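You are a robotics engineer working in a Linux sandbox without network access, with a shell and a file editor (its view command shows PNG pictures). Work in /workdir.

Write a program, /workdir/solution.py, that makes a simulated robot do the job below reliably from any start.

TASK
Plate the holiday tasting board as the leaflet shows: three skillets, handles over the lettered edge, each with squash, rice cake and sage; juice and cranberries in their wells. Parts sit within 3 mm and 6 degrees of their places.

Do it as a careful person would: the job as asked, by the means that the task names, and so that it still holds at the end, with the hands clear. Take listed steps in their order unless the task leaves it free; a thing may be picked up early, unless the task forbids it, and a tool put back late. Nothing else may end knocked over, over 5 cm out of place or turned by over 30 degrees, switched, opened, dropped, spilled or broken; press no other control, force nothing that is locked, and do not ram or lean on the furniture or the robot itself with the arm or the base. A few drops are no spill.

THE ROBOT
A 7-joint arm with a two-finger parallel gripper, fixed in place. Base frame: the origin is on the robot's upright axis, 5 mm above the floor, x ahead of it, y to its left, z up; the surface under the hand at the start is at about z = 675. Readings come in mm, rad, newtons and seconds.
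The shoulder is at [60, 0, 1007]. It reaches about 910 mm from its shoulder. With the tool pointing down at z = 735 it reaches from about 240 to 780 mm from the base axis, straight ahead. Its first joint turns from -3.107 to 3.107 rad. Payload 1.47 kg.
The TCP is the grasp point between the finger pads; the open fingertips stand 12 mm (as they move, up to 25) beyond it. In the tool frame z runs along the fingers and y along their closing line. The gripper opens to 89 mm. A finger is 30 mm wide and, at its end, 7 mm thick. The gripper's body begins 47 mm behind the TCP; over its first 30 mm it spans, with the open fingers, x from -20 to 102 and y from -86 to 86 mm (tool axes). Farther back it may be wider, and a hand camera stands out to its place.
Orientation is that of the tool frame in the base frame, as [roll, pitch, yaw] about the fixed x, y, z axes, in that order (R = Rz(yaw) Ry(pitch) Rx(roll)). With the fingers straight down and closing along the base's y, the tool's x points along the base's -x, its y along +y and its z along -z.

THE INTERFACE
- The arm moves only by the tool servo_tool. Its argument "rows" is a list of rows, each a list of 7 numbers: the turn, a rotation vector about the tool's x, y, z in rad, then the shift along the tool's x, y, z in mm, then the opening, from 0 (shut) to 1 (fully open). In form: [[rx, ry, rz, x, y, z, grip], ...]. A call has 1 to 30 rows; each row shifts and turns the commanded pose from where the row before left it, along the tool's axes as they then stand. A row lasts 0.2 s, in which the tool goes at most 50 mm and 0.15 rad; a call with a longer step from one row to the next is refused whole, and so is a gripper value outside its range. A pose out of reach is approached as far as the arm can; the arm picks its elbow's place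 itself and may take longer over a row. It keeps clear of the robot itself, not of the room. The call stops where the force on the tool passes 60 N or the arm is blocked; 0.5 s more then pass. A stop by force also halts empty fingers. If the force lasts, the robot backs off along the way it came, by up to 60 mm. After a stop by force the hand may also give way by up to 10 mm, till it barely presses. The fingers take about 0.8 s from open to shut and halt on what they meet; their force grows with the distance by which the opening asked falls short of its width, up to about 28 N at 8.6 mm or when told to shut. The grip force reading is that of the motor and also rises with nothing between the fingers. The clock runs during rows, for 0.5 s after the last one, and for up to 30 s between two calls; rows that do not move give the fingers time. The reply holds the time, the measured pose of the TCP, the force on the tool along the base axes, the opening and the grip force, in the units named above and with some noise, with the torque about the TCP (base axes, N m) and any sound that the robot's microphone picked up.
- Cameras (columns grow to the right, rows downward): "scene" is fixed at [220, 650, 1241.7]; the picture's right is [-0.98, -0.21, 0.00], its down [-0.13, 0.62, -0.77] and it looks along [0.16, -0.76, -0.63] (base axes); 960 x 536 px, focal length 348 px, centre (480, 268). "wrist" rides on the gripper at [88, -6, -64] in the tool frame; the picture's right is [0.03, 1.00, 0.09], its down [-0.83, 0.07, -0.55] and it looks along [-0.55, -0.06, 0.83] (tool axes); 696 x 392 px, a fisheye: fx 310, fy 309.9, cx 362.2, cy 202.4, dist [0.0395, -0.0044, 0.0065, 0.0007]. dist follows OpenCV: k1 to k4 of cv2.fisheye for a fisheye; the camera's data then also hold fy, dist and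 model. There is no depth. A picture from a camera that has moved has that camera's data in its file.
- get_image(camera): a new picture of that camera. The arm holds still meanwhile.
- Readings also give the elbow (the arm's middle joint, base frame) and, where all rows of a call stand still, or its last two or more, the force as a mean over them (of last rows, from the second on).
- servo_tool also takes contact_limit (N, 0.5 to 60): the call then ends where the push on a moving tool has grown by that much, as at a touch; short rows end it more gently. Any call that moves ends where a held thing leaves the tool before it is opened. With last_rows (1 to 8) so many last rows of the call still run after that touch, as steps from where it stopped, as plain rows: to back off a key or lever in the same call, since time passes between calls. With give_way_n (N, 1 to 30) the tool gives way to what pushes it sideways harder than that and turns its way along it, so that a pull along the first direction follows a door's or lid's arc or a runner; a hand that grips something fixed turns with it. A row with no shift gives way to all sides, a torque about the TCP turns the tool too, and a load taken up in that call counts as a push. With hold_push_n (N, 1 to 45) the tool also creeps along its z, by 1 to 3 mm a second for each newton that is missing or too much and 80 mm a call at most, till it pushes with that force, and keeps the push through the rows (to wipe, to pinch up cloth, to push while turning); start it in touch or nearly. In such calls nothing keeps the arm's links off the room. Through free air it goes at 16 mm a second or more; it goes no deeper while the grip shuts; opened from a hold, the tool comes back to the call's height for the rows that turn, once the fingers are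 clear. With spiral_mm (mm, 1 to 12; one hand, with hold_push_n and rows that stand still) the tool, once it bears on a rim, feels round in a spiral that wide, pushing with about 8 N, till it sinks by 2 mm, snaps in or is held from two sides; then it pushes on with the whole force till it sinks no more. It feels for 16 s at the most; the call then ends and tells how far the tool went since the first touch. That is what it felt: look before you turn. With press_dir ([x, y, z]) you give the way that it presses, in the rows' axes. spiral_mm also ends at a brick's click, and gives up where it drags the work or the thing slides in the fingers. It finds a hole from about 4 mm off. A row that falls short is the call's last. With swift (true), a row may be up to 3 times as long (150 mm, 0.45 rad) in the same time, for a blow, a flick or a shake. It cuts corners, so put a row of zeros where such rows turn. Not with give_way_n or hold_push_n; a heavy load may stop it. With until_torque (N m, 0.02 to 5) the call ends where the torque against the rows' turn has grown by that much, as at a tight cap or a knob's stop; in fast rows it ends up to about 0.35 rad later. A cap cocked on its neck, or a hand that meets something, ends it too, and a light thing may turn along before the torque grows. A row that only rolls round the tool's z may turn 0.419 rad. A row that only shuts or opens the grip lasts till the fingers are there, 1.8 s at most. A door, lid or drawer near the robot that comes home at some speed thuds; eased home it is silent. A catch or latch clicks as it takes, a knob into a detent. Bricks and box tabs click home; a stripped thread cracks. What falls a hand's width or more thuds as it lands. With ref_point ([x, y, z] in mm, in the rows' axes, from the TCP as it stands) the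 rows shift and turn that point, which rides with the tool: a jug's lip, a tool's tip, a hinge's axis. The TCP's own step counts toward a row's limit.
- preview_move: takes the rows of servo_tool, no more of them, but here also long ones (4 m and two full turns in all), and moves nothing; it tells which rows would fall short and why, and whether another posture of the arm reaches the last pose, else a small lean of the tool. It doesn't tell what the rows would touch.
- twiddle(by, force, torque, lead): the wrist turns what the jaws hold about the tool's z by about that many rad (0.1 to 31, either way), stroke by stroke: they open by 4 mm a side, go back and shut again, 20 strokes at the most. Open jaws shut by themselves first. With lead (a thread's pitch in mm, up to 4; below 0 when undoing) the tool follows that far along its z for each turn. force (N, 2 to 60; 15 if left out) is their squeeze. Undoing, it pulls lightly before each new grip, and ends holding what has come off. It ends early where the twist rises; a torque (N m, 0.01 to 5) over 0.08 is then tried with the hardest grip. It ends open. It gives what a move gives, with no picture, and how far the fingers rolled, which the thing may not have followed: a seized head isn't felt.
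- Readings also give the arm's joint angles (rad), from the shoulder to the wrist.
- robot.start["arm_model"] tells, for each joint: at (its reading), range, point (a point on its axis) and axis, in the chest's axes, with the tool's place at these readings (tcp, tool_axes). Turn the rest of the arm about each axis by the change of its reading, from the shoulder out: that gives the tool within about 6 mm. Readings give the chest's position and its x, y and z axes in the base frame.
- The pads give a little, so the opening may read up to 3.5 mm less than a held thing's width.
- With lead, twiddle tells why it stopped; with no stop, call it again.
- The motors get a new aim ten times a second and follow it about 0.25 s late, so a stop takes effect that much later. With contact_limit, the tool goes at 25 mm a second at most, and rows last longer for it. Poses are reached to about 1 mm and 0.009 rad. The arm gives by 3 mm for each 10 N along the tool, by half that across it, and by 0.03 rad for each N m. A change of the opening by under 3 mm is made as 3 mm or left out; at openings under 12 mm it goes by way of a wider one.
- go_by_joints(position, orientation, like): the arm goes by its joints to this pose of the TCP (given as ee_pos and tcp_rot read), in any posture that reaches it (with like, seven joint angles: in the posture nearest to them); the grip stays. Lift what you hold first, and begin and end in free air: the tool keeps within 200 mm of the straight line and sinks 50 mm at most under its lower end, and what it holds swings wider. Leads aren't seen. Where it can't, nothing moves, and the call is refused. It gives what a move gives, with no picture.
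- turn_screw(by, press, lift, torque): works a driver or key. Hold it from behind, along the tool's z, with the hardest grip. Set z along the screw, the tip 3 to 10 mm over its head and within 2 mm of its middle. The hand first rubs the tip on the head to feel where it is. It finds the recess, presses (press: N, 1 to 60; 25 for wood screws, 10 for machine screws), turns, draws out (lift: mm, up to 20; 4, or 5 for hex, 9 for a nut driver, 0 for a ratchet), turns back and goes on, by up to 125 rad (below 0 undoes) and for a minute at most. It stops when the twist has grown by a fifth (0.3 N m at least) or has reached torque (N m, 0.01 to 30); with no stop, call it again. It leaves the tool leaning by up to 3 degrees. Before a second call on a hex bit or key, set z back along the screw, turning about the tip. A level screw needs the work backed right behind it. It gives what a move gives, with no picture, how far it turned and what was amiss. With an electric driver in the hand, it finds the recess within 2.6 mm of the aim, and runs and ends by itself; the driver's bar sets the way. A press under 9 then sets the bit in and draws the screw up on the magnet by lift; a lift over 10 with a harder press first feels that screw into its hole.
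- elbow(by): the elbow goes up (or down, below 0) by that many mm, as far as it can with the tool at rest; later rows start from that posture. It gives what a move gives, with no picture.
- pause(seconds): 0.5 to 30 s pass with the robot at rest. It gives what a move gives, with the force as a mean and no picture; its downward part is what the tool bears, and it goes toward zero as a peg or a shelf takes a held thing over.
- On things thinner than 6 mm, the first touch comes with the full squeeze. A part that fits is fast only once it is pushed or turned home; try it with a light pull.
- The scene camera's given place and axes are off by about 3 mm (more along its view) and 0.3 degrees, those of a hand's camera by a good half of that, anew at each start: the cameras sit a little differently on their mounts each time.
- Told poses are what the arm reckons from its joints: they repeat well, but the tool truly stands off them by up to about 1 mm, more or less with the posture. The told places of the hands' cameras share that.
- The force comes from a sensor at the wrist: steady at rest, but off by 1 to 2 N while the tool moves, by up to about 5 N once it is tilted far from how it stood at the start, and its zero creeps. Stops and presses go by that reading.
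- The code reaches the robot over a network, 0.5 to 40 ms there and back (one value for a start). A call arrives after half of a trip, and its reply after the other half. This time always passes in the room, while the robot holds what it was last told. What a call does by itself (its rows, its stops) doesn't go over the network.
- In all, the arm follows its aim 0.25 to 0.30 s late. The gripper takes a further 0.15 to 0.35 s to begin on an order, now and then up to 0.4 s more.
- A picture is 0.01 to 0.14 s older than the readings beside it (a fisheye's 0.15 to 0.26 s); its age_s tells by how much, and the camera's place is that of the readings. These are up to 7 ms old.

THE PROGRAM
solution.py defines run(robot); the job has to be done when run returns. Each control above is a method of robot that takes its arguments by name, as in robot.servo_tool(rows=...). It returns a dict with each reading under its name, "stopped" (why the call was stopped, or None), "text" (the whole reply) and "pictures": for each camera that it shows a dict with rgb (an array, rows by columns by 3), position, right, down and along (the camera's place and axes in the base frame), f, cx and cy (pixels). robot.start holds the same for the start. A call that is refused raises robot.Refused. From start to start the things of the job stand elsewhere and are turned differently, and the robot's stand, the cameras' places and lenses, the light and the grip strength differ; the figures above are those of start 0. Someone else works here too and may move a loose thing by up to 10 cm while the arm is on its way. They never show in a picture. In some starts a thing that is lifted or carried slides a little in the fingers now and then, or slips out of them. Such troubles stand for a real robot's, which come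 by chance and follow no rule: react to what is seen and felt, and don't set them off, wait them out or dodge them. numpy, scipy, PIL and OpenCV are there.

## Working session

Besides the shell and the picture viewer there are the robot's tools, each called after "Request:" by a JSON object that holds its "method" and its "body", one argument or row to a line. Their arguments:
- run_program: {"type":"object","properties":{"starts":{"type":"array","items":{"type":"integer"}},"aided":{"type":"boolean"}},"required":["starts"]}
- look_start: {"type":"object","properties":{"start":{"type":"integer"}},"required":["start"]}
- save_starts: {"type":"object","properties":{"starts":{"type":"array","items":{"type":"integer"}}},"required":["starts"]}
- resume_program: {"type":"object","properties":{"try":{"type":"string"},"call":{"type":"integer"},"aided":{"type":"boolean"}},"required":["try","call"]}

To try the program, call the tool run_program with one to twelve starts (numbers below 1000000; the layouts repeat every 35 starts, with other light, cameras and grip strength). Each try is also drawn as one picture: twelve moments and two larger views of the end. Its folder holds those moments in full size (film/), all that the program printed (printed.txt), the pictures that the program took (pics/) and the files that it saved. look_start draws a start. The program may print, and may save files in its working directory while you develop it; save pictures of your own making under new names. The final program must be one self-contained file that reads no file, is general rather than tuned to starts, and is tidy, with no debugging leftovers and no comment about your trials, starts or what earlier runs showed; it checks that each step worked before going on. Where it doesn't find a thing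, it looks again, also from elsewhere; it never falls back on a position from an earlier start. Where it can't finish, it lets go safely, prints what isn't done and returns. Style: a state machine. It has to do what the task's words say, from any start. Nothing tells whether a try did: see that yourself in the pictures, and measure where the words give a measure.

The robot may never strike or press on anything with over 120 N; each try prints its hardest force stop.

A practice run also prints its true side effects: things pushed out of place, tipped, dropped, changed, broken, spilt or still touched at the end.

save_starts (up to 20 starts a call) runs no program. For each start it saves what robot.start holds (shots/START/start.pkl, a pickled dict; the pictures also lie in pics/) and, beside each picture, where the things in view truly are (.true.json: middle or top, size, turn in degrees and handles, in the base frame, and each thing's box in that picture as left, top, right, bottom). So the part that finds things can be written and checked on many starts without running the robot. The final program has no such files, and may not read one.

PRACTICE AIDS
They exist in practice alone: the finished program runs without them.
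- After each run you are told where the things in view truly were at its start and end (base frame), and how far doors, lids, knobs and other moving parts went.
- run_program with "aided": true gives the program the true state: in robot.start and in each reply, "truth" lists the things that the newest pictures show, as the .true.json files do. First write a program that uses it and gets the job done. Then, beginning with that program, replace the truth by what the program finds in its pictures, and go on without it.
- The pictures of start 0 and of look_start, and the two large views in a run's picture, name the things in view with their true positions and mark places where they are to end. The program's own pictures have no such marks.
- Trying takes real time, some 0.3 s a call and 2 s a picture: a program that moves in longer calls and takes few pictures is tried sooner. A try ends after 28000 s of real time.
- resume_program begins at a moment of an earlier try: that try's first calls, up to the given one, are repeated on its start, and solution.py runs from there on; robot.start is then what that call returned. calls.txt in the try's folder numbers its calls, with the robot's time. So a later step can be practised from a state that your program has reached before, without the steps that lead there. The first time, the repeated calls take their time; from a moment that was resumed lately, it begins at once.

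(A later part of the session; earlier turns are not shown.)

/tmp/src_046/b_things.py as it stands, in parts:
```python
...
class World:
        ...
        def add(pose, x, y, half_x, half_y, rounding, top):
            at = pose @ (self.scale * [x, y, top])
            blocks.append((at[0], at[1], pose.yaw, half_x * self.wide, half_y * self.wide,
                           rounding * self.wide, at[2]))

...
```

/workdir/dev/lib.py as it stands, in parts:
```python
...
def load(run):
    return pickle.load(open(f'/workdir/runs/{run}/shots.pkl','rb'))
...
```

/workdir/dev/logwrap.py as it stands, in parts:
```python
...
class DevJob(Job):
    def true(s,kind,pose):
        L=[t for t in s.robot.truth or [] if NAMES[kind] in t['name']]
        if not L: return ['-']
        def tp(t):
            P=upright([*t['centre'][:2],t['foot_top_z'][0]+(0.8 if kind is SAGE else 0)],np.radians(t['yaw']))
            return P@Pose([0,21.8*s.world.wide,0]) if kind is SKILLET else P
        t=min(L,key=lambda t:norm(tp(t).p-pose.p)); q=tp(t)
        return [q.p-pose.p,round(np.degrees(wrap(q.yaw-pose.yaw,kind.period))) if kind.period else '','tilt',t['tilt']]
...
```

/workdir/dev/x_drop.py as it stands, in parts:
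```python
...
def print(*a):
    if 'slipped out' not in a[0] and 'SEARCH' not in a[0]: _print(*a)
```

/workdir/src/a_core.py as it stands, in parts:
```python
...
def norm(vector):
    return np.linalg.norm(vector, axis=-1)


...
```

View /workdir/runs/046_start144/film.png

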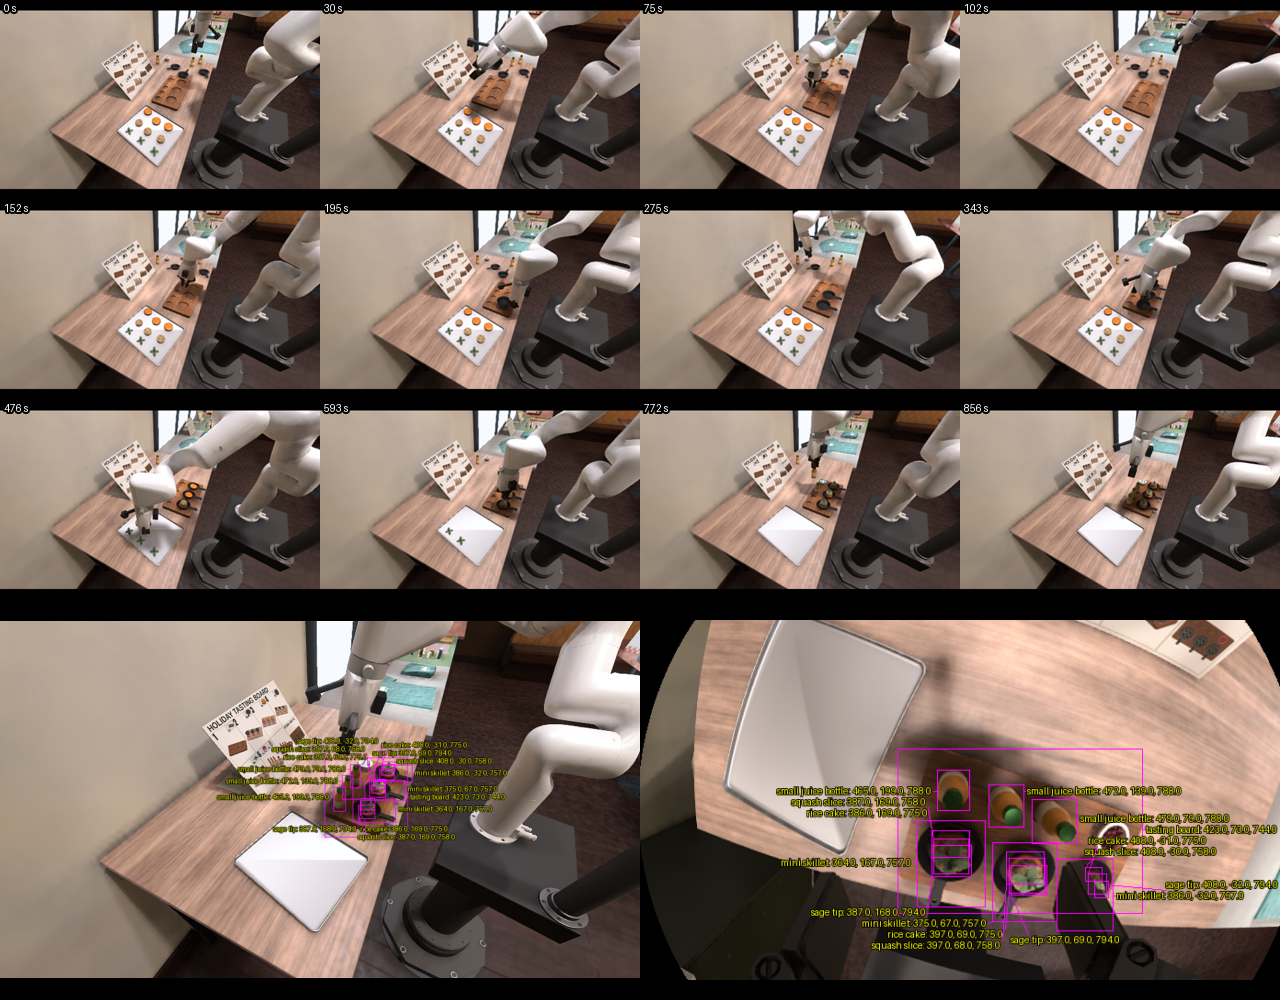

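Request:
{"method": "run_program", "body": {
  "starts": [25,26,27,28,29,30,31,32,33,34]
}}

```text
start 25: the program ran to its end; ended at 877 s after 648 calls; force stops 0; side effects: none; picture: runs/047_start25/film.png
truly, at the start (base frame, mm): tasting board middle [498.0, -67.0, 722.0], turned -90.0 degrees; mini skillet middle [334.0, -359.0, 722.0], turned -3.0 degrees; small juice bottle middle [398.0, -476.0, 755.0], turned 98.0 degrees; squash slice middle [381.0, 188.0, 723.0], turned -10.0 degrees; rice cake middle [369.0, 279.0, 725.0], turned -106.0 degrees; sage tip middle [375.0, 332.0, 724.0], turned -47.0 degrees; mini skillet middle [453.0, -327.0, 722.0], turned -11.0 degrees; small juice bottle middle [361.0, -552.0, 755.0], turned -141.0 degrees; squash slice middle [451.0, 172.0, 723.0], turned -66.0 degrees; rice cake middle [471.0, 243.0, 725.0], turned -153.0 degrees; sage tip middle [467.0, 337.0, 724.0], turned -39.0 degrees; mini skillet middle [571.0, -372.0, 722.0], turned -6.0 degrees; small juice bottle middle [425.0, -581.0, 755.0], turned -87.0 degrees; squash slice middle [543.0, 188.0, 723.0], turned -71.0 degrees; rice cake middle [545.0, 284.0, 725.0], turned -107.0 degrees; sage tip middle [560.0, 343.0, 724.0], turned -31.0 degrees
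truly, at the end (base frame, mm): tasting board middle [498.0, -67.0, 722.0], turned -90.0 degrees; mini skillet middle [446.0, 37.0, 736.0], turned -90.0 degrees; small juice bottle middle [556.0, -67.0, 769.0], turned 99.0 degrees; squash slice middle [470.0, -171.0, 737.0], turned 6.0 degrees; rice cake middle [469.0, 39.0, 756.0], turned -106.0 degrees; sage tip middle [469.0, 37.0, 776.0], turned -89.0 degrees; mini skillet middle [447.0, -67.0, 736.0], turned -90.0 degrees; small juice bottle middle [555.0, -4.0, 769.0], turned -141.0 degrees; squash slice middle [469.0, 38.0, 737.0], turned -66.0 degrees; rice cake middle [470.0, -67.0, 756.0], turned -151.0 degrees; sage tip middle [469.0, -67.0, 776.0], turned -90.0 degrees; mini skillet middle [447.0, -172.0, 736.0], turned -90.0 degrees; small juice bottle middle [556.0, 60.0, 769.0], turned -87.0 degrees; squash slice middle [470.0, -66.0, 737.0], turned -71.0 degrees; rice cake middle [471.0, -171.0, 756.0], turned -106.0 degrees; sage tip middle [470.0, -172.0, 776.0], turned -90.0 degrees
GRASP: the squash is not under the fingers
SET_DOWN: the cranberry pot is no longer in the fingers
SEARCH: looking for the cranberry pot
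The board is plated.

start 26: the program ran to its end; ended at 775 s after 514 calls; force stops 0; side effects: none; picture: runs/047_start26/film.png
truly, at the start (base frame, mm): tasting board middle [444.0, 229.0, 817.0], turned -38.0 degrees; mini skillet middle [397.0, 6.0, 817.0], turned 31.0 degrees; small juice bottle middle [578.0, -137.0, 852.0], turned 151.0 degrees; squash slice middle [112.0, 360.0, 818.0], turned 67.0 degrees; rice cake middle [70.0, 453.0, 820.0], turned -180.0 degrees; sage tip middle [13.0, 498.0, 819.0], turned -6.0 degrees; mini skillet middle [605.0, -4.0, 817.0], turned 76.0 degrees; small juice bottle middle [485.0, -77.0, 852.0], turned -133.0 degrees; squash slice middle [209.0, 449.0, 818.0], turned 64.0 degrees; rice cake middle [126.0, 495.0, 820.0], turned -69.0 degrees; sage tip middle [79.0, 562.0, 819.0], turned 2.0 degrees; mini skillet middle [815.0, 293.0, 817.0], turned 150.0 degrees; small juice bottle middle [691.0, -83.0, 852.0], turned -63.0 degrees; squash slice middle [258.0, 520.0, 818.0], turned 156.0 degrees; rice cake middle [209.0, 558.0, 820.0], turned -44.0 degrees; sage tip middle [144.0, 627.0, 819.0], turned 10.0 degrees
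truly, at the end (base frame, mm): tasting board middle [444.0, 229.0, 817.0], turned -38.0 degrees; mini skillet middle [497.0, 122.0, 832.0], turned -39.0 degrees; small juice bottle middle [430.0, 316.0, 868.0], turned 157.0 degrees; squash slice middle [341.0, 272.0, 833.0], turned 59.0 degrees; rice cake middle [341.0, 272.0, 853.0], turned 172.0 degrees; sage tip middle [342.0, 272.0, 875.0], turned -38.0 degrees; mini skillet middle [326.0, 254.0, 832.0], turned -38.0 degrees; small juice bottle middle [480.0, 276.0, 868.0], turned -127.0 degrees; squash slice middle [426.0, 206.0, 833.0], turned 56.0 degrees; rice cake middle [427.0, 206.0, 853.0], turned -77.0 degrees; sage tip middle [426.0, 205.0, 875.0], turned -38.0 degrees; mini skillet middle [411.0, 187.0, 832.0], turned -38.0 degrees; small juice bottle middle [378.0, 355.0, 868.0], turned -56.0 degrees; squash slice middle [511.0, 141.0, 833.0], turned 133.0 degrees; rice cake middle [511.0, 140.0, 853.0], turned -52.0 degrees; sage tip middle [512.0, 140.0, 875.0], turned -38.0 degrees
GRASP: the skillet does not stay level when held by its handle
The board is plated.

start 27: the program ran to its end; ended at 736 s after 512 calls; force stops 0; side effects: none; picture: runs/047_start27/film.png
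truly, at the start (base frame, mm): tasting board middle [508.0, -18.0, 701.0], turned -95.0 degrees; mini skillet middle [331.0, -373.0, 701.0], turned -171.0 degrees; small juice bottle middle [373.0, -75.0, 733.0], turned -5.0 degrees; squash slice middle [427.0, 248.0, 702.0], turned -37.0 degrees; rice cake middle [423.0, 340.0, 704.0], turned 15.0 degrees; sage tip middle [457.0, 417.0, 703.0], turned -60.0 degrees; mini skillet middle [460.0, -276.0, 701.0], turned 159.0 degrees; small juice bottle middle [442.0, -409.0, 733.0], turned -41.0 degrees; squash slice middle [496.0, 233.0, 702.0], turned 23.0 degrees; rice cake middle [527.0, 350.0, 704.0], turned -100.0 degrees; sage tip middle [535.0, 402.0, 703.0], turned -52.0 degrees; mini skillet middle [579.0, -268.0, 701.0], turned 1.0 degrees; small juice bottle middle [358.0, -261.0, 733.0], turned 156.0 degrees; squash slice middle [558.0, 236.0, 702.0], turned 27.0 degrees; rice cake middle [589.0, 310.0, 704.0], turned 30.0 degrees; sage tip middle [613.0, 388.0, 703.0], turned -44.0 degrees
truly, at the end (base frame, mm): tasting board middle [508.0, -18.0, 701.0], turned -95.0 degrees; mini skillet middle [458.0, -13.0, 715.0], turned -95.0 degrees; small juice bottle middle [570.0, 37.0, 747.0], turned 5.0 degrees; squash slice middle [490.0, 85.0, 716.0], turned -43.0 degrees; rice cake middle [491.0, 85.0, 734.0], turned 9.0 degrees; sage tip middle [491.0, 84.0, 753.0], turned -95.0 degrees; mini skillet middle [450.0, -115.0, 715.0], turned -95.0 degrees; small juice bottle middle [576.0, 98.0, 747.0], turned -32.0 degrees; squash slice middle [481.0, -15.0, 716.0], turned 17.0 degrees; rice cake middle [480.0, -16.0, 734.0], turned -106.0 degrees; sage tip middle [481.0, -16.0, 753.0], turned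 -96.0 degrees; mini skillet middle [469.0, 87.0, 715.0], turned -95.0 degrees; small juice bottle middle [564.0, -23.0, 747.0], turned 167.0 degrees; squash slice middle [471.0, -117.0, 716.0], turned 22.0 degrees; rice cake middle [471.0, -117.0, 734.0], turned 25.0 degrees; sage tip middle [471.0, -118.0, 753.0], turned -96.0 degrees
GRASP: the skillet does not stay level when held by its handle
The board is plated.

start 28: the program ran to its end; ended at 965 s after 686 calls; force stops 0; side effects: none; picture: runs/047_start28/film.png
truly, at the start (base frame, mm): tasting board middle [495.0, -53.0, 763.0], turned -81.0 degrees; mini skillet middle [281.0, -213.0, 763.0], turned 167.0 degrees; small juice bottle middle [538.0, -313.0, 799.0], turned 88.0 degrees; squash slice middle [448.0, 300.0, 763.0], turned 165.0 degrees; rice cake middle [440.0, 382.0, 766.0], turned 77.0 degrees; sage tip middle [481.0, 441.0, 765.0], turned -65.0 degrees; mini skillet middle [596.0, -528.0, 763.0], turned -28.0 degrees; small juice bottle middle [231.0, -452.0, 799.0], turned -34.0 degrees; squash slice middle [520.0, 268.0, 763.0], turned 3.0 degrees; rice cake middle [556.0, 331.0, 766.0], turned 84.0 degrees; sage tip middle [573.0, 417.0, 765.0], turned -57.0 degrees; mini skillet middle [406.0, -521.0, 763.0], turned -158.0 degrees; small juice bottle middle [309.0, -368.0, 799.0], turned -18.0 degrees; squash slice middle [606.0, 234.0, 763.0], turned -118.0 degrees; rice cake middle [628.0, 314.0, 766.0], turned -171.0 degrees; sage tip middle [665.0, 392.0, 765.0], turned -49.0 degrees
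truly, at the end (base frame, mm): tasting board middle [495.0, -53.0, 763.0], turned -81.0 degrees; mini skillet middle [420.0, 51.0, 778.0], turned -82.0 degrees; small juice bottle middle [535.0, 93.0, 815.0], turned 97.0 degrees; squash slice middle [445.0, 54.0, 780.0], turned 175.0 degrees; rice cake middle [446.0, 54.0, 800.0], turned 72.0 degrees; sage tip middle [445.0, 53.0, 822.0], turned -81.0 degrees; mini skillet middle [439.0, -62.0, 778.0], turned -81.0 degrees; small juice bottle middle [546.0, 26.0, 815.0], turned -27.0 degrees; squash slice middle [484.0, -170.0, 780.0], turned -7.0 degrees; rice cake middle [465.0, -59.0, 800.0], turned 78.0 degrees; sage tip middle [464.0, -58.0, 822.0], turned -80.0 degrees; mini skillet middle [459.0, -174.0, 778.0], turned -81.0 degrees; small juice bottle middle [558.0, -44.0, 815.0], turned -9.0 degrees; squash slice middle [464.0, -58.0, 780.0], turned -129.0 degrees; rice cake middle [485.0, -172.0, 800.0], turned -179.0 degrees; sage tip middle [484.0, -172.0, 822.0], turned -81.0 degrees
GRASP: the skillet does not stay level when held by its handle
GRASP: the skillet is not under the fingers
CARRY: the squash has slipped out of the fingers
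SEARCH: looking for the squash
GRASP: the squash has slipped out of the fingers
SEARCH: looking for the squash
GRASP: the rice cake has slipped out of the fingers
SEARCH: looking for the rice cake
The board is plated.

start 29: the program ran to its end; ended at 709 s after 509 calls; force stops 0; side effects: none; picture: runs/047_start29/film.png
truly, at the start (base frame, mm): tasting board middle [559.0, -51.0, 681.0], turned -20.0 degrees; mini skillet middle [365.0, -326.0, 681.0], turned 163.0 degrees; small juice bottle middle [354.0, -452.0, 710.0], turned -71.0 degrees; squash slice middle [571.0, 127.0, 682.0], turned -88.0 degrees; rice cake middle [562.0, 205.0, 683.0], turned -146.0 degrees; sage tip middle [613.0, 268.0, 683.0], turned -72.0 degrees; mini skillet middle [541.0, -284.0, 681.0], turned -100.0 degrees; small juice bottle middle [631.0, -507.0, 710.0], turned -120.0 degrees; squash slice middle [627.0, 94.0, 682.0], turned -153.0 degrees; rice cake middle [664.0, 167.0, 683.0], turned -142.0 degrees; sage tip middle [681.0, 241.0, 683.0], turned -64.0 degrees; mini skillet middle [656.0, -600.0, 681.0], turned 84.0 degrees; small juice bottle middle [497.0, -453.0, 710.0], turned -177.0 degrees; squash slice middle [708.0, 94.0, 682.0], turned 8.0 degrees; rice cake middle [724.0, 158.0, 683.0], turned -91.0 degrees; sage tip middle [749.0, 213.0, 683.0], turned -56.0 degrees
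truly, at the end (base frame, mm): tasting board middle [559.0, -51.0, 681.0], turned -20.0 degrees; mini skillet middle [542.0, -98.0, 693.0], turned -20.0 degrees; small juice bottle middle [580.0, 3.0, 722.0], turned -62.0 degrees; squash slice middle [451.0, -41.0, 694.0], turned -48.0 degrees; rice cake middle [452.0, -42.0, 710.0], turned -152.0 degrees; sage tip middle [451.0, -41.0, 728.0], turned -20.0 degrees; mini skillet middle [442.0, -63.0, 693.0], turned -20.0 degrees; small juice bottle middle [460.0, 47.0, 722.0], turned -110.0 degrees; squash slice middle [550.0, -77.0, 694.0], turned -143.0 degrees; rice cake middle [550.0, -78.0, 710.0], turned -147.0 degrees; sage tip middle [551.0, -78.0, 728.0], turned -20.0 degrees; mini skillet middle [641.0, -136.0, 693.0], turned -20.0 degrees; small juice bottle middle [520.0, 25.0, 722.0], turned -166.0 degrees; squash slice middle [649.0, -114.0, 694.0], turned 17.0 degrees; rice cake middle [649.0, -115.0, 710.0], turned -96.0 degrees; sage tip middle [649.0, -114.0, 728.0], turned -21.0 degrees
The board is plated.

start 30: the program ran to its end; ended at 768 s after 572 calls; force stops 0; side effects: none; picture: runs/047_start30/film.png
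truly, at the start (base frame, mm): tasting board middle [445.0, 32.0, 730.0], turned 174.0 degrees; mini skillet middle [303.0, -306.0, 730.0], turned 4.0 degrees; small juice bottle middle [628.0, -415.0, 763.0], turned 100.0 degrees; squash slice middle [500.0, 245.0, 732.0], turned -7.0 degrees; rice cake middle [483.0, 310.0, 734.0], turned -93.0 degrees; sage tip middle [463.0, 410.0, 733.0], turned -42.0 degrees; mini skillet middle [411.0, -270.0, 730.0], turned -13.0 degrees; small juice bottle middle [319.0, -202.0, 763.0], turned -148.0 degrees; squash slice middle [564.0, 249.0, 732.0], turned 164.0 degrees; rice cake middle [524.0, 355.0, 734.0], turned -125.0 degrees; sage tip middle [540.0, 420.0, 733.0], turned -34.0 degrees; mini skillet middle [514.0, -372.0, 730.0], turned 3.0 degrees; small juice bottle middle [514.0, -153.0, 763.0], turned -15.0 degrees; squash slice middle [634.0, 264.0, 732.0], turned -124.0 degrees; rice cake middle [611.0, 361.0, 734.0], turned -136.0 degrees; sage tip middle [617.0, 430.0, 733.0], turned -26.0 degrees
truly, at the end (base frame, mm): tasting board middle [445.0, 32.0, 730.0], turned 174.0 degrees; mini skillet middle [557.0, 74.0, 745.0], turned 174.0 degrees; small juice bottle middle [567.0, -38.0, 777.0], turned 110.0 degrees; squash slice middle [449.0, 62.0, 746.0], turned 2.0 degrees; rice cake middle [554.0, 51.0, 764.0], turned -98.0 degrees; sage tip middle [554.0, 51.0, 783.0], turned -6.0 degrees; mini skillet middle [451.0, 85.0, 745.0], turned 175.0 degrees; small juice bottle middle [440.0, -25.0, 777.0], turned -139.0 degrees; squash slice middle [555.0, 51.0, 746.0], turned -156.0 degrees; rice cake middle [450.0, 62.0, 764.0], turned -130.0 degrees; sage tip middle [449.0, 62.0, 783.0], turned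 -6.0 degrees; mini skillet middle [346.0, 96.0, 745.0], turned 174.0 degrees; small juice bottle middle [503.0, -31.0, 777.0], turned -7.0 degrees; squash slice middle [343.0, 74.0, 746.0], turned -115.0 degrees; rice cake middle [343.0, 73.0, 764.0], turned -140.0 degrees; sage tip middle [343.0, 74.0, 783.0], turned 174.0 degrees
CALIBRATE: the views of the board do not agree
GRASP: the rice cake is not under the fingers
The board is plated.

start 31: the program ran to its end; ended at 797 s after 600 calls; force stops 0; side effects: none; picture: runs/047_start31/film.png
truly, at the start (base frame, mm): tasting board middle [570.0, -70.0, 699.0], turned 99.0 degrees; mini skillet middle [447.0, -342.0, 699.0], turned 2.0 degrees; small juice bottle middle [520.0, -541.0, 731.0], turned -40.0 degrees; squash slice middle [468.0, 194.0, 700.0], turned 42.0 degrees; rice cake middle [488.0, 264.0, 702.0], turned -90.0 degrees; sage tip middle [500.0, 343.0, 701.0], turned -60.0 degrees; mini skillet middle [552.0, -343.0, 699.0], turned 5.0 degrees; small juice bottle middle [421.0, -429.0, 731.0], turned -159.0 degrees; squash slice middle [560.0, 189.0, 700.0], turned 10.0 degrees; rice cake middle [542.0, 248.0, 702.0], turned 30.0 degrees; sage tip middle [577.0, 329.0, 701.0], turned -52.0 degrees; mini skillet middle [769.0, -350.0, 699.0], turned 107.0 degrees; small juice bottle middle [581.0, -475.0, 731.0], turned 6.0 degrees; squash slice middle [642.0, 153.0, 700.0], turned -152.0 degrees; rice cake middle [638.0, 227.0, 702.0], turned -108.0 degrees; sage tip middle [654.0, 315.0, 701.0], turned -44.0 degrees
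truly, at the end (base frame, mm): tasting board middle [570.0, -70.0, 699.0], turned 99.0 degrees; mini skillet middle [618.0, -62.0, 713.0], turned 98.0 degrees; small juice bottle middle [536.0, -195.0, 745.0], turned -31.0 degrees; squash slice middle [612.0, -162.0, 714.0], turned 35.0 degrees; rice cake middle [611.0, -162.0, 732.0], turned -96.0 degrees; sage tip middle [612.0, -162.0, 751.0], turned -81.0 degrees; mini skillet middle [633.0, -159.0, 713.0], turned 98.0 degrees; small juice bottle middle [519.0, -78.0, 745.0], turned -150.0 degrees; squash slice middle [597.0, -65.0, 714.0], turned 33.0 degrees; rice cake middle [597.0, -66.0, 732.0], turned 24.0 degrees; sage tip middle [597.0, -66.0, 751.0], turned -81.0 degrees; mini skillet middle [603.0, 34.0, 713.0], turned 99.0 degrees; small juice bottle middle [527.0, -136.0, 745.0], turned 15.0 degrees; squash slice middle [582.0, 31.0, 714.0], turned -158.0 degrees; rice cake middle [584.0, 31.0, 732.0], turned -114.0 degrees; sage tip middle [582.0, 30.0, 751.0], turned -81.0 degrees
CALIBRATE: the hand did not get there: it fell short
GRASP: the rice cake did not get there: stopped in row 1: the held thing left the tool; the commanded pose is now the measured one
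The board is plated.

start 32: the program ran to its end; ended at 780 s after 554 calls; force stops 0; side effects: none; picture: runs/047_start32/film.png
truly, at the start (base frame, mm): tasting board middle [519.0, -96.0, 741.0], turned 105.0 degrees; mini skillet middle [282.0, -338.0, 741.0], turned -33.0 degrees; small juice bottle middle [328.0, -554.0, 771.0], turned 85.0 degrees; squash slice middle [528.0, 141.0, 742.0], turned 120.0 degrees; rice cake middle [525.0, 222.0, 744.0], turned -153.0 degrees; sage tip middle [527.0, 309.0, 743.0], turned -51.0 degrees; mini skillet middle [398.0, -434.0, 741.0], turned -16.0 degrees; small juice bottle middle [351.0, -210.0, 771.0], turned -91.0 degrees; squash slice middle [593.0, 173.0, 742.0], turned 104.0 degrees; rice cake middle [622.0, 249.0, 744.0], turned -58.0 degrees; sage tip middle [615.0, 307.0, 743.0], turned -43.0 degrees; mini skillet middle [576.0, -549.0, 741.0], turned -64.0 degrees; small juice bottle middle [272.0, -521.0, 771.0], turned 173.0 degrees; squash slice middle [685.0, 148.0, 742.0], turned 99.0 degrees; rice cake middle [683.0, 236.0, 744.0], turned -9.0 degrees; sage tip middle [702.0, 305.0, 743.0], turned -35.0 degrees
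truly, at the end (base frame, mm): tasting board middle [519.0, -96.0, 741.0], turned 105.0 degrees; mini skillet middle [594.0, -181.0, 754.0], turned 105.0 degrees; small juice bottle middle [496.0, -228.0, 784.0], turned 85.0 degrees; squash slice middle [572.0, -187.0, 755.0], turned 120.0 degrees; rice cake middle [573.0, -187.0, 771.0], turned -153.0 degrees; sage tip middle [572.0, -187.0, 790.0], turned -76.0 degrees; mini skillet middle [568.0, -82.0, 754.0], turned 104.0 degrees; small juice bottle middle [465.0, -111.0, 784.0], turned -91.0 degrees; squash slice middle [546.0, -87.0, 755.0], turned 103.0 degrees; rice cake middle [546.0, -87.0, 771.0], turned -61.0 degrees; sage tip middle [546.0, -88.0, 790.0], turned -76.0 degrees; mini skillet middle [540.0, 17.0, 754.0], turned 106.0 degrees; small juice bottle middle [481.0, -170.0, 784.0], turned 170.0 degrees; squash slice middle [519.0, 11.0, 755.0], turned 99.0 degrees; rice cake middle [518.0, 10.0, 771.0], turned -10.0 degrees; sage tip middle [519.0, 10.0, 790.0], turned -75.0 degrees
The board is plated.

start 33: the program ran to its end; ended at 764 s after 570 calls; force stops 0; side effects: none; picture: runs/047_start33/film.png
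truly, at the start (base frame, mm): tasting board middle [552.0, 168.0, 705.0], turned -67.0 degrees; mini skillet middle [479.0, -114.0, 705.0], turned 35.0 degrees; small juice bottle middle [403.0, 95.0, 735.0], turned -16.0 degrees; squash slice middle [432.0, 409.0, 706.0], turned -178.0 degrees; rice cake middle [413.0, 511.0, 708.0], turned 4.0 degrees; sage tip middle [408.0, 559.0, 708.0], turned -36.0 degrees; mini skillet middle [569.0, -267.0, 705.0], turned 41.0 degrees; small juice bottle middle [679.0, -160.0, 735.0], turned 60.0 degrees; squash slice middle [509.0, 436.0, 706.0], turned 74.0 degrees; rice cake middle [521.0, 512.0, 708.0], turned -92.0 degrees; sage tip middle [486.0, 579.0, 708.0], turned -28.0 degrees; mini skillet middle [703.0, -53.0, 705.0], turned -134.0 degrees; small juice bottle middle [607.0, -100.0, 735.0], turned 87.0 degrees; squash slice middle [587.0, 455.0, 706.0], turned 156.0 degrees; rice cake middle [589.0, 515.0, 708.0], turned 101.0 degrees; sage tip middle [564.0, 600.0, 708.0], turned -20.0 degrees
truly, at the end (base frame, mm): tasting board middle [552.0, 168.0, 705.0], turned -67.0 degrees; mini skillet middle [469.0, 241.0, 718.0], turned -67.0 degrees; small juice bottle middle [602.0, 190.0, 749.0], turned -8.0 degrees; squash slice middle [490.0, 250.0, 719.0], turned -171.0 degrees; rice cake middle [490.0, 249.0, 736.0], turned -4.0 degrees; sage tip middle [489.0, 248.0, 755.0], turned -67.0 degrees; mini skillet middle [546.0, 58.0, 718.0], turned -68.0 degrees; small juice bottle middle [556.0, 300.0, 749.0], turned 68.0 degrees; squash slice middle [528.0, 158.0, 719.0], turned 82.0 degrees; rice cake middle [527.0, 158.0, 736.0], turned -100.0 degrees; sage tip middle [527.0, 157.0, 755.0], turned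 -68.0 degrees; mini skillet middle [507.0, 149.0, 718.0], turned -67.0 degrees; small juice bottle middle [580.0, 243.0, 749.0], turned 95.0 degrees; squash slice middle [566.0, 67.0, 719.0], turned 134.0 degrees; rice cake middle [566.0, 66.0, 736.0], turned 94.0 degrees; sage tip middle [566.0, 66.0, 755.0], turned -68.0 degrees
GRASP: the squash has slipped out of the fingers
SEARCH: looking for the squash
The board is plated.

start 34: the program ran to its end; ended at 758 s after 544 calls; force stops 0; side effects: none; picture: runs/047_start34/film.png
truly, at the start (base frame, mm): tasting board middle [496.0, 160.0, 682.0], turned -75.0 degrees; mini skillet middle [379.0, -118.0, 682.0], turned 5.0 degrees; small juice bottle middle [518.0, -251.0, 712.0], turned -121.0 degrees; squash slice middle [269.0, 391.0, 683.0], turned 36.0 degrees; rice cake middle [249.0, 456.0, 685.0], turned -110.0 degrees; sage tip middle [254.0, 511.0, 684.0], turned -40.0 degrees; mini skillet middle [498.0, -123.0, 682.0], turned 13.0 degrees; small juice bottle middle [593.0, -209.0, 712.0], turned -157.0 degrees; squash slice middle [373.0, 387.0, 683.0], turned 58.0 degrees; rice cake middle [339.0, 468.0, 685.0], turned 96.0 degrees; sage tip middle [338.0, 526.0, 684.0], turned -32.0 degrees; mini skillet middle [632.0, -106.0, 682.0], turned 23.0 degrees; small juice bottle middle [751.0, -46.0, 712.0], turned 101.0 degrees; squash slice middle [442.0, 428.0, 683.0], turned -88.0 degrees; rice cake middle [421.0, 482.0, 685.0], turned 161.0 degrees; sage tip middle [421.0, 542.0, 684.0], turned -24.0 degrees
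truly, at the end (base frame, mm): tasting board middle [495.0, 160.0, 682.0], turned -75.0 degrees; mini skillet middle [419.0, 249.0, 695.0], turned -75.0 degrees; small juice bottle middle [551.0, 176.0, 725.0], turned -121.0 degrees; squash slice middle [440.0, 255.0, 696.0], turned 37.0 degrees; rice cake middle [440.0, 254.0, 713.0], turned -109.0 degrees; sage tip middle [439.0, 254.0, 731.0], turned -75.0 degrees; mini skillet middle [446.0, 147.0, 695.0], turned -75.0 degrees; small juice bottle middle [534.0, 237.0, 725.0], turned -157.0 degrees; squash slice middle [468.0, 153.0, 696.0], turned 58.0 degrees; rice cake middle [468.0, 153.0, 713.0], turned 96.0 degrees; sage tip middle [468.0, 153.0, 731.0], turned -75.0 degrees; mini skillet middle [474.0, 47.0, 695.0], turned -75.0 degrees; small juice bottle middle [516.0, 296.0, 725.0], turned 102.0 degrees; squash slice middle [496.0, 53.0, 696.0], turned -133.0 degrees; rice cake middle [496.0, 54.0, 713.0], turned 162.0 degrees; sage tip middle [496.0, 53.0, 731.0], turned -75.0 degrees
The board is plated.
```

```bash
cd /workdir; cmp solution.py runs/047_start25/solution.py && echo same; cat src/*.py | cmp - solution.py && echo "same as src"; ls runs/047_start25/pics | tail -5
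```

```text
same
same as src
692_wrist.png
695_wrist.json
695_wrist.png
698_wrist.json
698_wrist.png
```

Request:
{"method": "save_starts", "body": {
  "starts": [25,26,27,28,29,30,31,32,33,34]
}}

```text
shots/25: start.pkl, pics/000_scene.true.json, pics/000_wrist.true.json
shots/26: start.pkl, pics/000_scene.true.json, pics/000_wrist.true.json
shots/27: start.pkl, pics/000_scene.true.json, pics/000_wrist.true.json
shots/28: start.pkl, pics/000_scene.true.json, pics/000_wrist.true.json
shots/29: start.pkl, pics/000_scene.true.json, pics/000_wrist.true.json
shots/30: start.pkl, pics/000_scene.true.json, pics/000_wrist.true.json
shots/31: start.pkl, pics/000_scene.true.json, pics/000_wrist.true.json
shots/32: start.pkl, pics/000_scene.true.json, pics/000_wrist.true.json
shots/33: start.pkl, pics/000_scene.true.json, pics/000_wrist.true.json
shots/34: start.pkl, pics/000_scene.true.json, pics/000_wrist.true.json
```

```bash
cd /workdir/dev; cat > t40.py <<'EOF'
import json,numpy as np
# order: board; then 3 x (skillet, bottle, squash, rice, sage): x y z yaw
D={
25:"498 -67 722 -90;446 37 736 -90;556 -67 769 99;470 -171 737 6;469 39 756 -106;469 37 776 -89;447 -67 736 -90;555 -4 769 -141;469 38 737 -66;470 -67 756 -151;469 -67 776 -90;447 -172 736 -90;556 60 769 -87;470 -66 737 -71;471 -171 756 -106;470 -172 776 -90",
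26:"444 229 817 -38;497 122 832 -39;430 316 868 157;341 272 833 59;341 272 853 172;342 272 875 -38;326 254 832 -38;480 276 868 -127;426 206 833 56;427 206 853 -77;426 205 875 -38;411 187 832 -38;378 355 868 -56;511 141 833 133;511 140 853 -52;512 140 875 -38",
27:"508 -18 701 -95;458 -13 715 -95;570 37 747 5;490 85 716 -43;491 85 734 9;491 84 753 -95;450 -115 715 -95;576 98 747 -32;481 -15 716 17;480 -16 734 -106;481 -16 753 -96;469 87 715 -95;564 -23 747 167;471 -117 716 22;471 -117 734 25;471 -118 753 -96",
28:"495 -53 763 -81;420 51 778 -82;535 93 815 97;445 54 780 175;446 54 800 72;445 53 822 -81;439 -62 778 -81;546 26 815 -27;484 -170 780 -7;465 -59 800 78;464 -58 822 -80;459 -174 778 -81;558 -44 815 -9;464 -58 780 -129;485 -172 800 -179;484 -172 822 -81",
29:"559 -51 681 -20;542 -98 693 -20;580 3 722 -62;451 -41 694 -48;452 -42 710 -152;451 -41 728 -20;442 -63 693 -20;460 47 722 -110;550 -77 694 -143;550 -78 710 -147;551 -78 728 -20;641 -136 693 -20;520 25 722 -166;649 -114 694 17;649 -115 710 -96;649 -114 728 -21",
30:"445 32 730 174;557 74 745 174;567 -38 777 110;449 62 746 2;554 51 764 -98;554 51 783 -6;451 85 745 175;440 -25 777 -139;555 51 746 -156;450 62 764 -130;449 62 783 -6;346 96 745 174;503 -31 777 -7;343 74 746 -115;343 73 764 -140;343 74 783 174",
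31:"570 -70 699 99;618 -62 713 98;536 -195 745 -31;612 -162 714 35;611 -162 732 -96;612 -162 751 -81;633 -159 713 98;519 -78 745 -150;597 -65 714 33;597 -66 732 24;597 -66 751 -81;603 34 713 99;527 -136 745 15;582 31 714 -158;584 31 732 -114;582 30 751 -81",
32:"519 -96 741 105;594 -181 754 105;496 -228 784 85;572 -187 755 120;573 -187 771 -153;572 -187 790 -76;568 -82 754 104;465 -111 784 -91;546 -87 755 103;546 -87 771 -61;546 -88 790 -76;540 17 754 106;481 -170 784 170;519 11 755 99;518 10 771 -10;519 10 790 -75",
33:"552 168 705 -67;469 241 718 -67;602 190 749 -8;490 250 719 -171;490 249 736 -4;489 248 755 -67;546 58 718 -68;556 300 749 68;528 158 719 82;527 158 736 -100;527 157 755 -68;507 149 718 -67;580 243 749 95;566 67 719 134;566 66 736 94;566 66 755 -68",
34:"495 160 682 -75;419 249 695 -75;551 176 725 -121;440 255 696 37;440 254 713 -109;439 254 731 -75;446 147 695 -75;534 237 725 -157;468 153 696 58;468 153 713 96;468 153 731 -75;474 47 695 -75;516 296 725 102;496 53 696 -133;496 54 713 162;496 53 731 -75"}
def things(s):
    out=[]
    for c in ('scene','wrist'):
        j=json.load(open(f'/workdir/shots/{s}/pics/000_{c}.true.json'))
        out+= j if isinstance(j,list) else next(v for v in j.values() if isinstance(v,list))
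    return out
R=lambda a:np.array([[np.cos(np.radians(a)),-np.sin(np.radians(a))],[np.sin(np.radians(a)),np.cos(np.radians(a))]])
for s,t in D.items():
    A=np.array([r.split() for r in t.split(';')],float); b=[x for x in things(s) if 'board' in x['name']][0]
    w=max(b['size'][:2])/320; B=A[0]; out=[]; worst=0; wa=0
    for k,name in enumerate(['skillet','bottle','squash','rice','sage']):
        W=np.array([(0,55.7),(-61.3,55.7),(-122.6,55.7)] if name=='bottle' else [(-102,-28),(0,-28),(102,-28)])*w
        e=[];used=set()
        for q in A[1+k::5]:
            p=q[:2]+(R(q[3])@[0,21.8*w] if name=='skillet' else 0)
            d=np.linalg.norm(W-R(B[3]).T@(p-B[:2]),axis=1); used.add(d.argmin()); e.append(d.min())
            per={'skillet':360,'sage':180}.get(name)
            if per: wa=max(wa,abs((q[3]-B[3]+per/2)%per-per/2))
        assert len(used)==3 and np.ptp(A[1+k::5,2])<=1
        worst=max(worst,*e); out.append(name+' '+' '.join('%.1f'%x for x in e))
    print(s,'worst %.1f mm %.0f deg |'%(worst,wa),' | '.join(out))
EOF
python3 t40.py
python3 - <<'EOF'
import glob,cv2,numpy as np
tiles=[]
for s in range(25,35):
    P=sorted(glob.glob(f'/workdir/runs/047_start{s}/pics/*_wrist.png'))
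    im=cv2.imread(P[-9]); pot=cv2.imread(P[-4])
    h,w=im.shape[:2]
    a=cv2.resize(im[40:320,150:570],None,fx=1.15,fy=1.15); b=cv2.resize(pot[60:300,250:490],(a.shape[0],a.shape[0]))
    t=np.hstack([a,b]); cv2.putText(t,str(s),(5,25),0,0.9,(0,255,255),2); tiles.append(t)
cv2.imwrite('/tmp/ends.png',np.vstack([np.hstack(tiles[i:i+2]) for i in range(0,10,2)]))
EOF
```

```text
25 worst 2.0 mm 1 deg | skillet 1.2 0.2 0.2 | bottle 0.7 0.3 1.2 | squash 1.2 0.2 1.3 | rice 1.2 0.8 2.0 | sage 0.9 0.2 0.8
26 worst 1.7 mm 1 deg | skillet 1.0 0.7 0.8 | bottle 1.1 0.7 0.2 | squash 0.1 0.4 1.7 | rice 0.1 1.2 0.7 | sage 1.1 0.7 1.5
27 worst 2.5 mm 1 deg | skillet 1.1 0.6 1.3 | bottle 1.9 2.5 1.0 | squash 0.8 0.9 0.9 | rice 1.8 0.6 0.9 | sage 2.1 0.8 1.8
28 worst 3.3 mm 1 deg | skillet 2.0 0.9 1.5 | bottle 0.4 1.3 1.5 | squash 1.5 2.3 0.1 | rice 1.1 1.5 3.3 | sage 2.4 0.1 2.4
29 worst 2.1 mm 1 deg | skillet 1.5 0.4 0.7 | bottle 1.3 0.7 0.9 | squash 1.5 1.5 0.8 | rice 2.1 0.9 1.0 | sage 1.5 1.9 0.8
30 worst 2.3 mm 1 deg | skillet 2.2 1.9 1.8 | bottle 1.7 1.1 1.4 | squash 1.5 2.1 2.1 | rice 1.4 2.3 1.1 | sage 1.4 1.5 2.1
31 worst 3.1 mm 1 deg | skillet 1.5 1.1 1.7 | bottle 1.7 1.3 0.3 | squash 0.7 1.1 1.4 | rice 0.6 0.7 3.1 | sage 0.7 0.7 0.9
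32 worst 1.8 mm 1 deg | skillet 0.8 1.8 1.7 | bottle 1.1 0.7 0.6 | squash 0.3 1.8 1.7 | rice 0.7 1.8 1.7 | sage 0.3 0.8 0.9
33 worst 2.3 mm 1 deg | skillet 0.9 0.5 0.6 | bottle 1.0 1.8 1.7 | squash 2.3 1.1 0.7 | rice 1.7 0.6 0.6 | sage 0.7 0.4 0.6
34 worst 2.4 mm 0 deg | skillet 1.8 0.1 1.2 | bottle 1.8 2.0 1.6 | squash 2.1 0.7 1.8 | rice 1.2 0.7 2.4 | sage 1.9 0.7 1.8
```

View /tmp/ends.png

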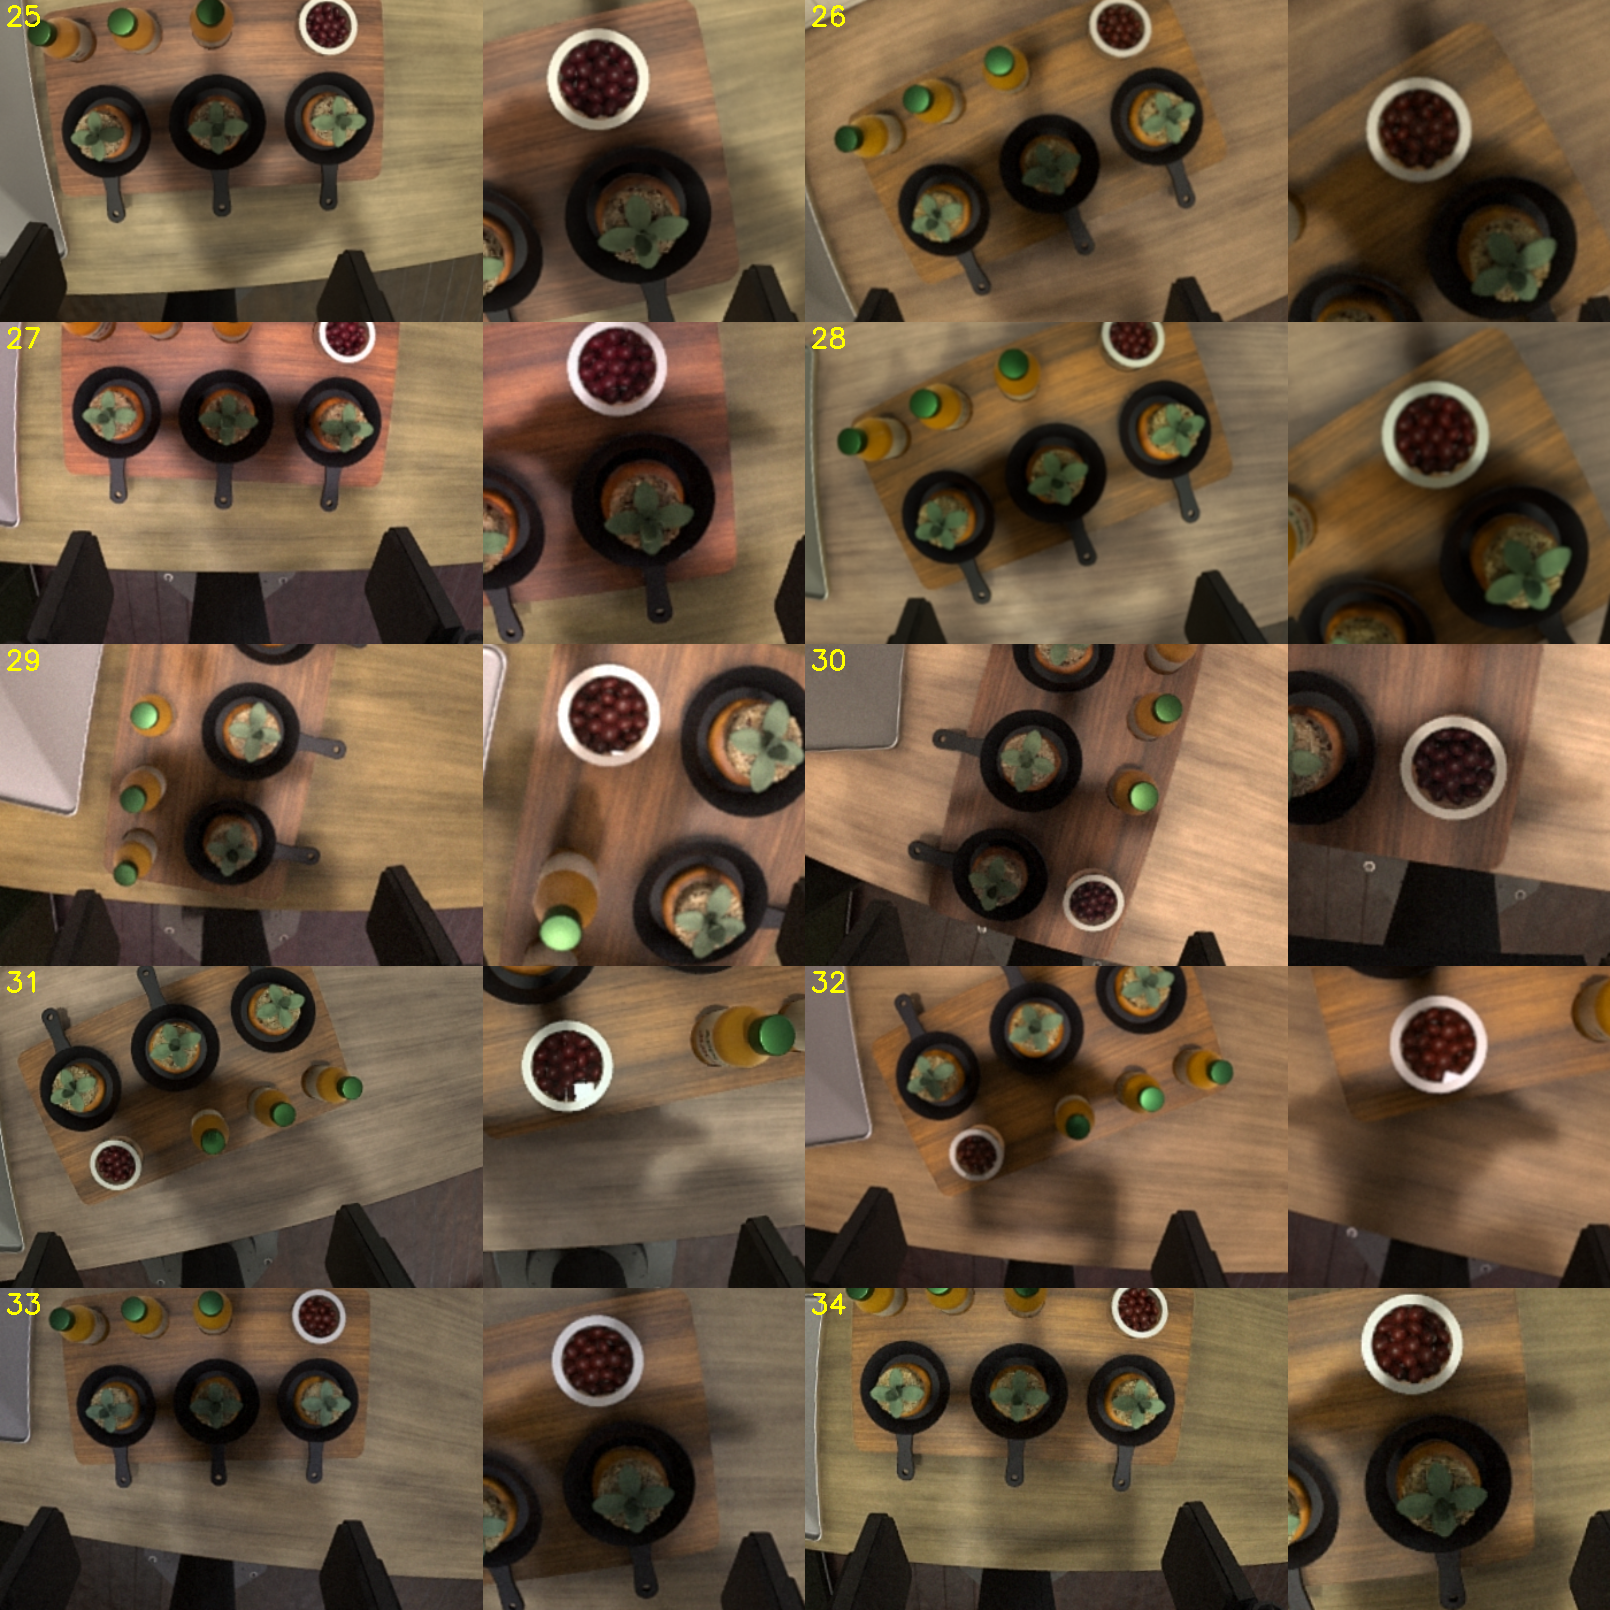

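```bash
cd /workdir; cat dev/lib.py; cat runs/047_start28/pics/$(ls runs/047_start28/pics | grep wrist.json | tail -1); echo; ls runs/047_start28/pics | grep -c png; grep -n "^def \|^class " src/c_vision.py
```

```text
import pickle,sys,time,glob
sys.path.insert(0,'/workdir/dev')
from sheet import sheet
for f in sorted(glob.glob('/workdir/src/*.py')): exec(compile(open(f).read(),f,'exec'))
np.set_printoptions(precision=2,suppress=True,linewidth=200)
NAMES={SKILLET:'skillet',SQUASH:'squash',RICE:'rice',SAGE:'sage',BOTTLE:'bottle',POT:'pot',FALLEN[BOTTLE]:'bottle',FALLEN[RICE]:'rice'}
def load(run):
    return pickle.load(open(f'/workdir/runs/{run}/shots.pkl','rb'))
def mkview(s,mount=Pose()):
    T=Pose(s['p'],s['R']); return View(s['pic'],mount,[T@h for h in hand_shapes(s['opening'])])
def truepose(k,t,wide):
    P=upright([*t['centre'][:2],t['foot_top_z'][0]+(0.8 if k is SAGE else 0)],np.radians(t['yaw']))
    return P@Pose([0,21.8*wide,0]) if k is SKILLET else P
def torgb(c):
    l,r,y=np.moveaxis(c,-1,0); g=l-(r-y)/3
    return np.clip(np.exp(np.stack([g+r,g,g-y],-1))-8,0,255).astype(np.uint8)
def state(s):
    """world and view of a logged shot"""
    w=s['world']; W=World(); P=lambda q:None if q is None else Pose(*q); K={k.name:k for k in KINDS+list(FALLEN.values())}; K={**K,'fallen bottle':FALLEN[BOTTLE]}
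    W.__dict__.update(w,board=P(w['board']),leaflet=P(w['leaflet']),parts=[Part(K[n],P(p),well,placed,held) for n,p,well,placed,held in w['parts']])
    return W,mkview(s,P(s['mount']))
def sweeps(sel=slice(None)):
    import os
    for f in sorted(glob.glob('/tmp/sw/*.pkl'))[sel]:
        sw,first=pickle.load(open(f,'rb')); W,_=state(first)
        yield os.path.basename(f)[:-4],W,[mkview(s,Pose(*first['mount'])) for s in sw],max((s['truth'] or [] for s in sw),key=len)
{"position": [541.7, 98.6, 1047.1], "right": [0.0989, -0.995, -0.0054], "down": [-0.9733, -0.0978, 0.208], "along": [-0.2075, -0.0153, -0.9781], "f": 299.2, "cx": 352.1, "cy": 199.1, "fy": 299.1, "dist": [0.0441, 0.0115, 0.002, 0.0002], "model": "fisheye", "age_s": 0.196}
128
11:class View:
50:def blur(image, sigma):
54:def square(centre, half, step):
60:class Outline:
74:def ring_outline(centre, radius, count=60, change=ANY_CHANGE):
78:def line_outline(corners, z, spacing):
88:def tongue_outline(half_widths, yaw, z, spacing):
94:def scaled(outlines, scale):
99:def board_outline(wide):
108:def part_outline(kind, scale, eye=1e6 * UP, change=ANY_CHANGE):
129:class Patch:
195:def trace(view, outline, reach, faintest=FAINT_EDGE):
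209:def misfit(camera, outline, found, rays):
216:def fit_outline(view, outline, pose, *, reach=3.5, uneven=0.0, faintest=FAINT_EDGE, fewest=40,
238:def pair_sum(layers):
243:def find_table(views):
253:def find_board(views, near, half, wides):
269:def covered(view, world, parts, growth):
279:def bare_board_outline(view, world, centre, radius):
291:def measure_board(view, world, point, radius):
302:def find_moved_board(view, world):
312:def calibrate(views, board, wide, height_known):
342:def whiteness(colour):
346:def paper_edges(views, centre):
365:def find_leaflet(views, world):
383:def looks_like(kind, patch, pose, scale):
414:def find_parts(views, kind, scale, foot, half, step, sure=np.inf):
435:def measure_part(view, kind, scale, pose, stacked=False, faintest=FAINT_EDGE):
447:def triangulate(views, kind, scale, pose):
460:def measure_tall(views, board, wide):
474:def is_grainy(view, points):
480:def find_stray(views, world, part, near, half, spacing):
506:def measure_stray(views, world, kind, pose):
539:def swung(skillet_tool, angle):
546:def measure_held_skillet(view, scale, hand, tool):
```

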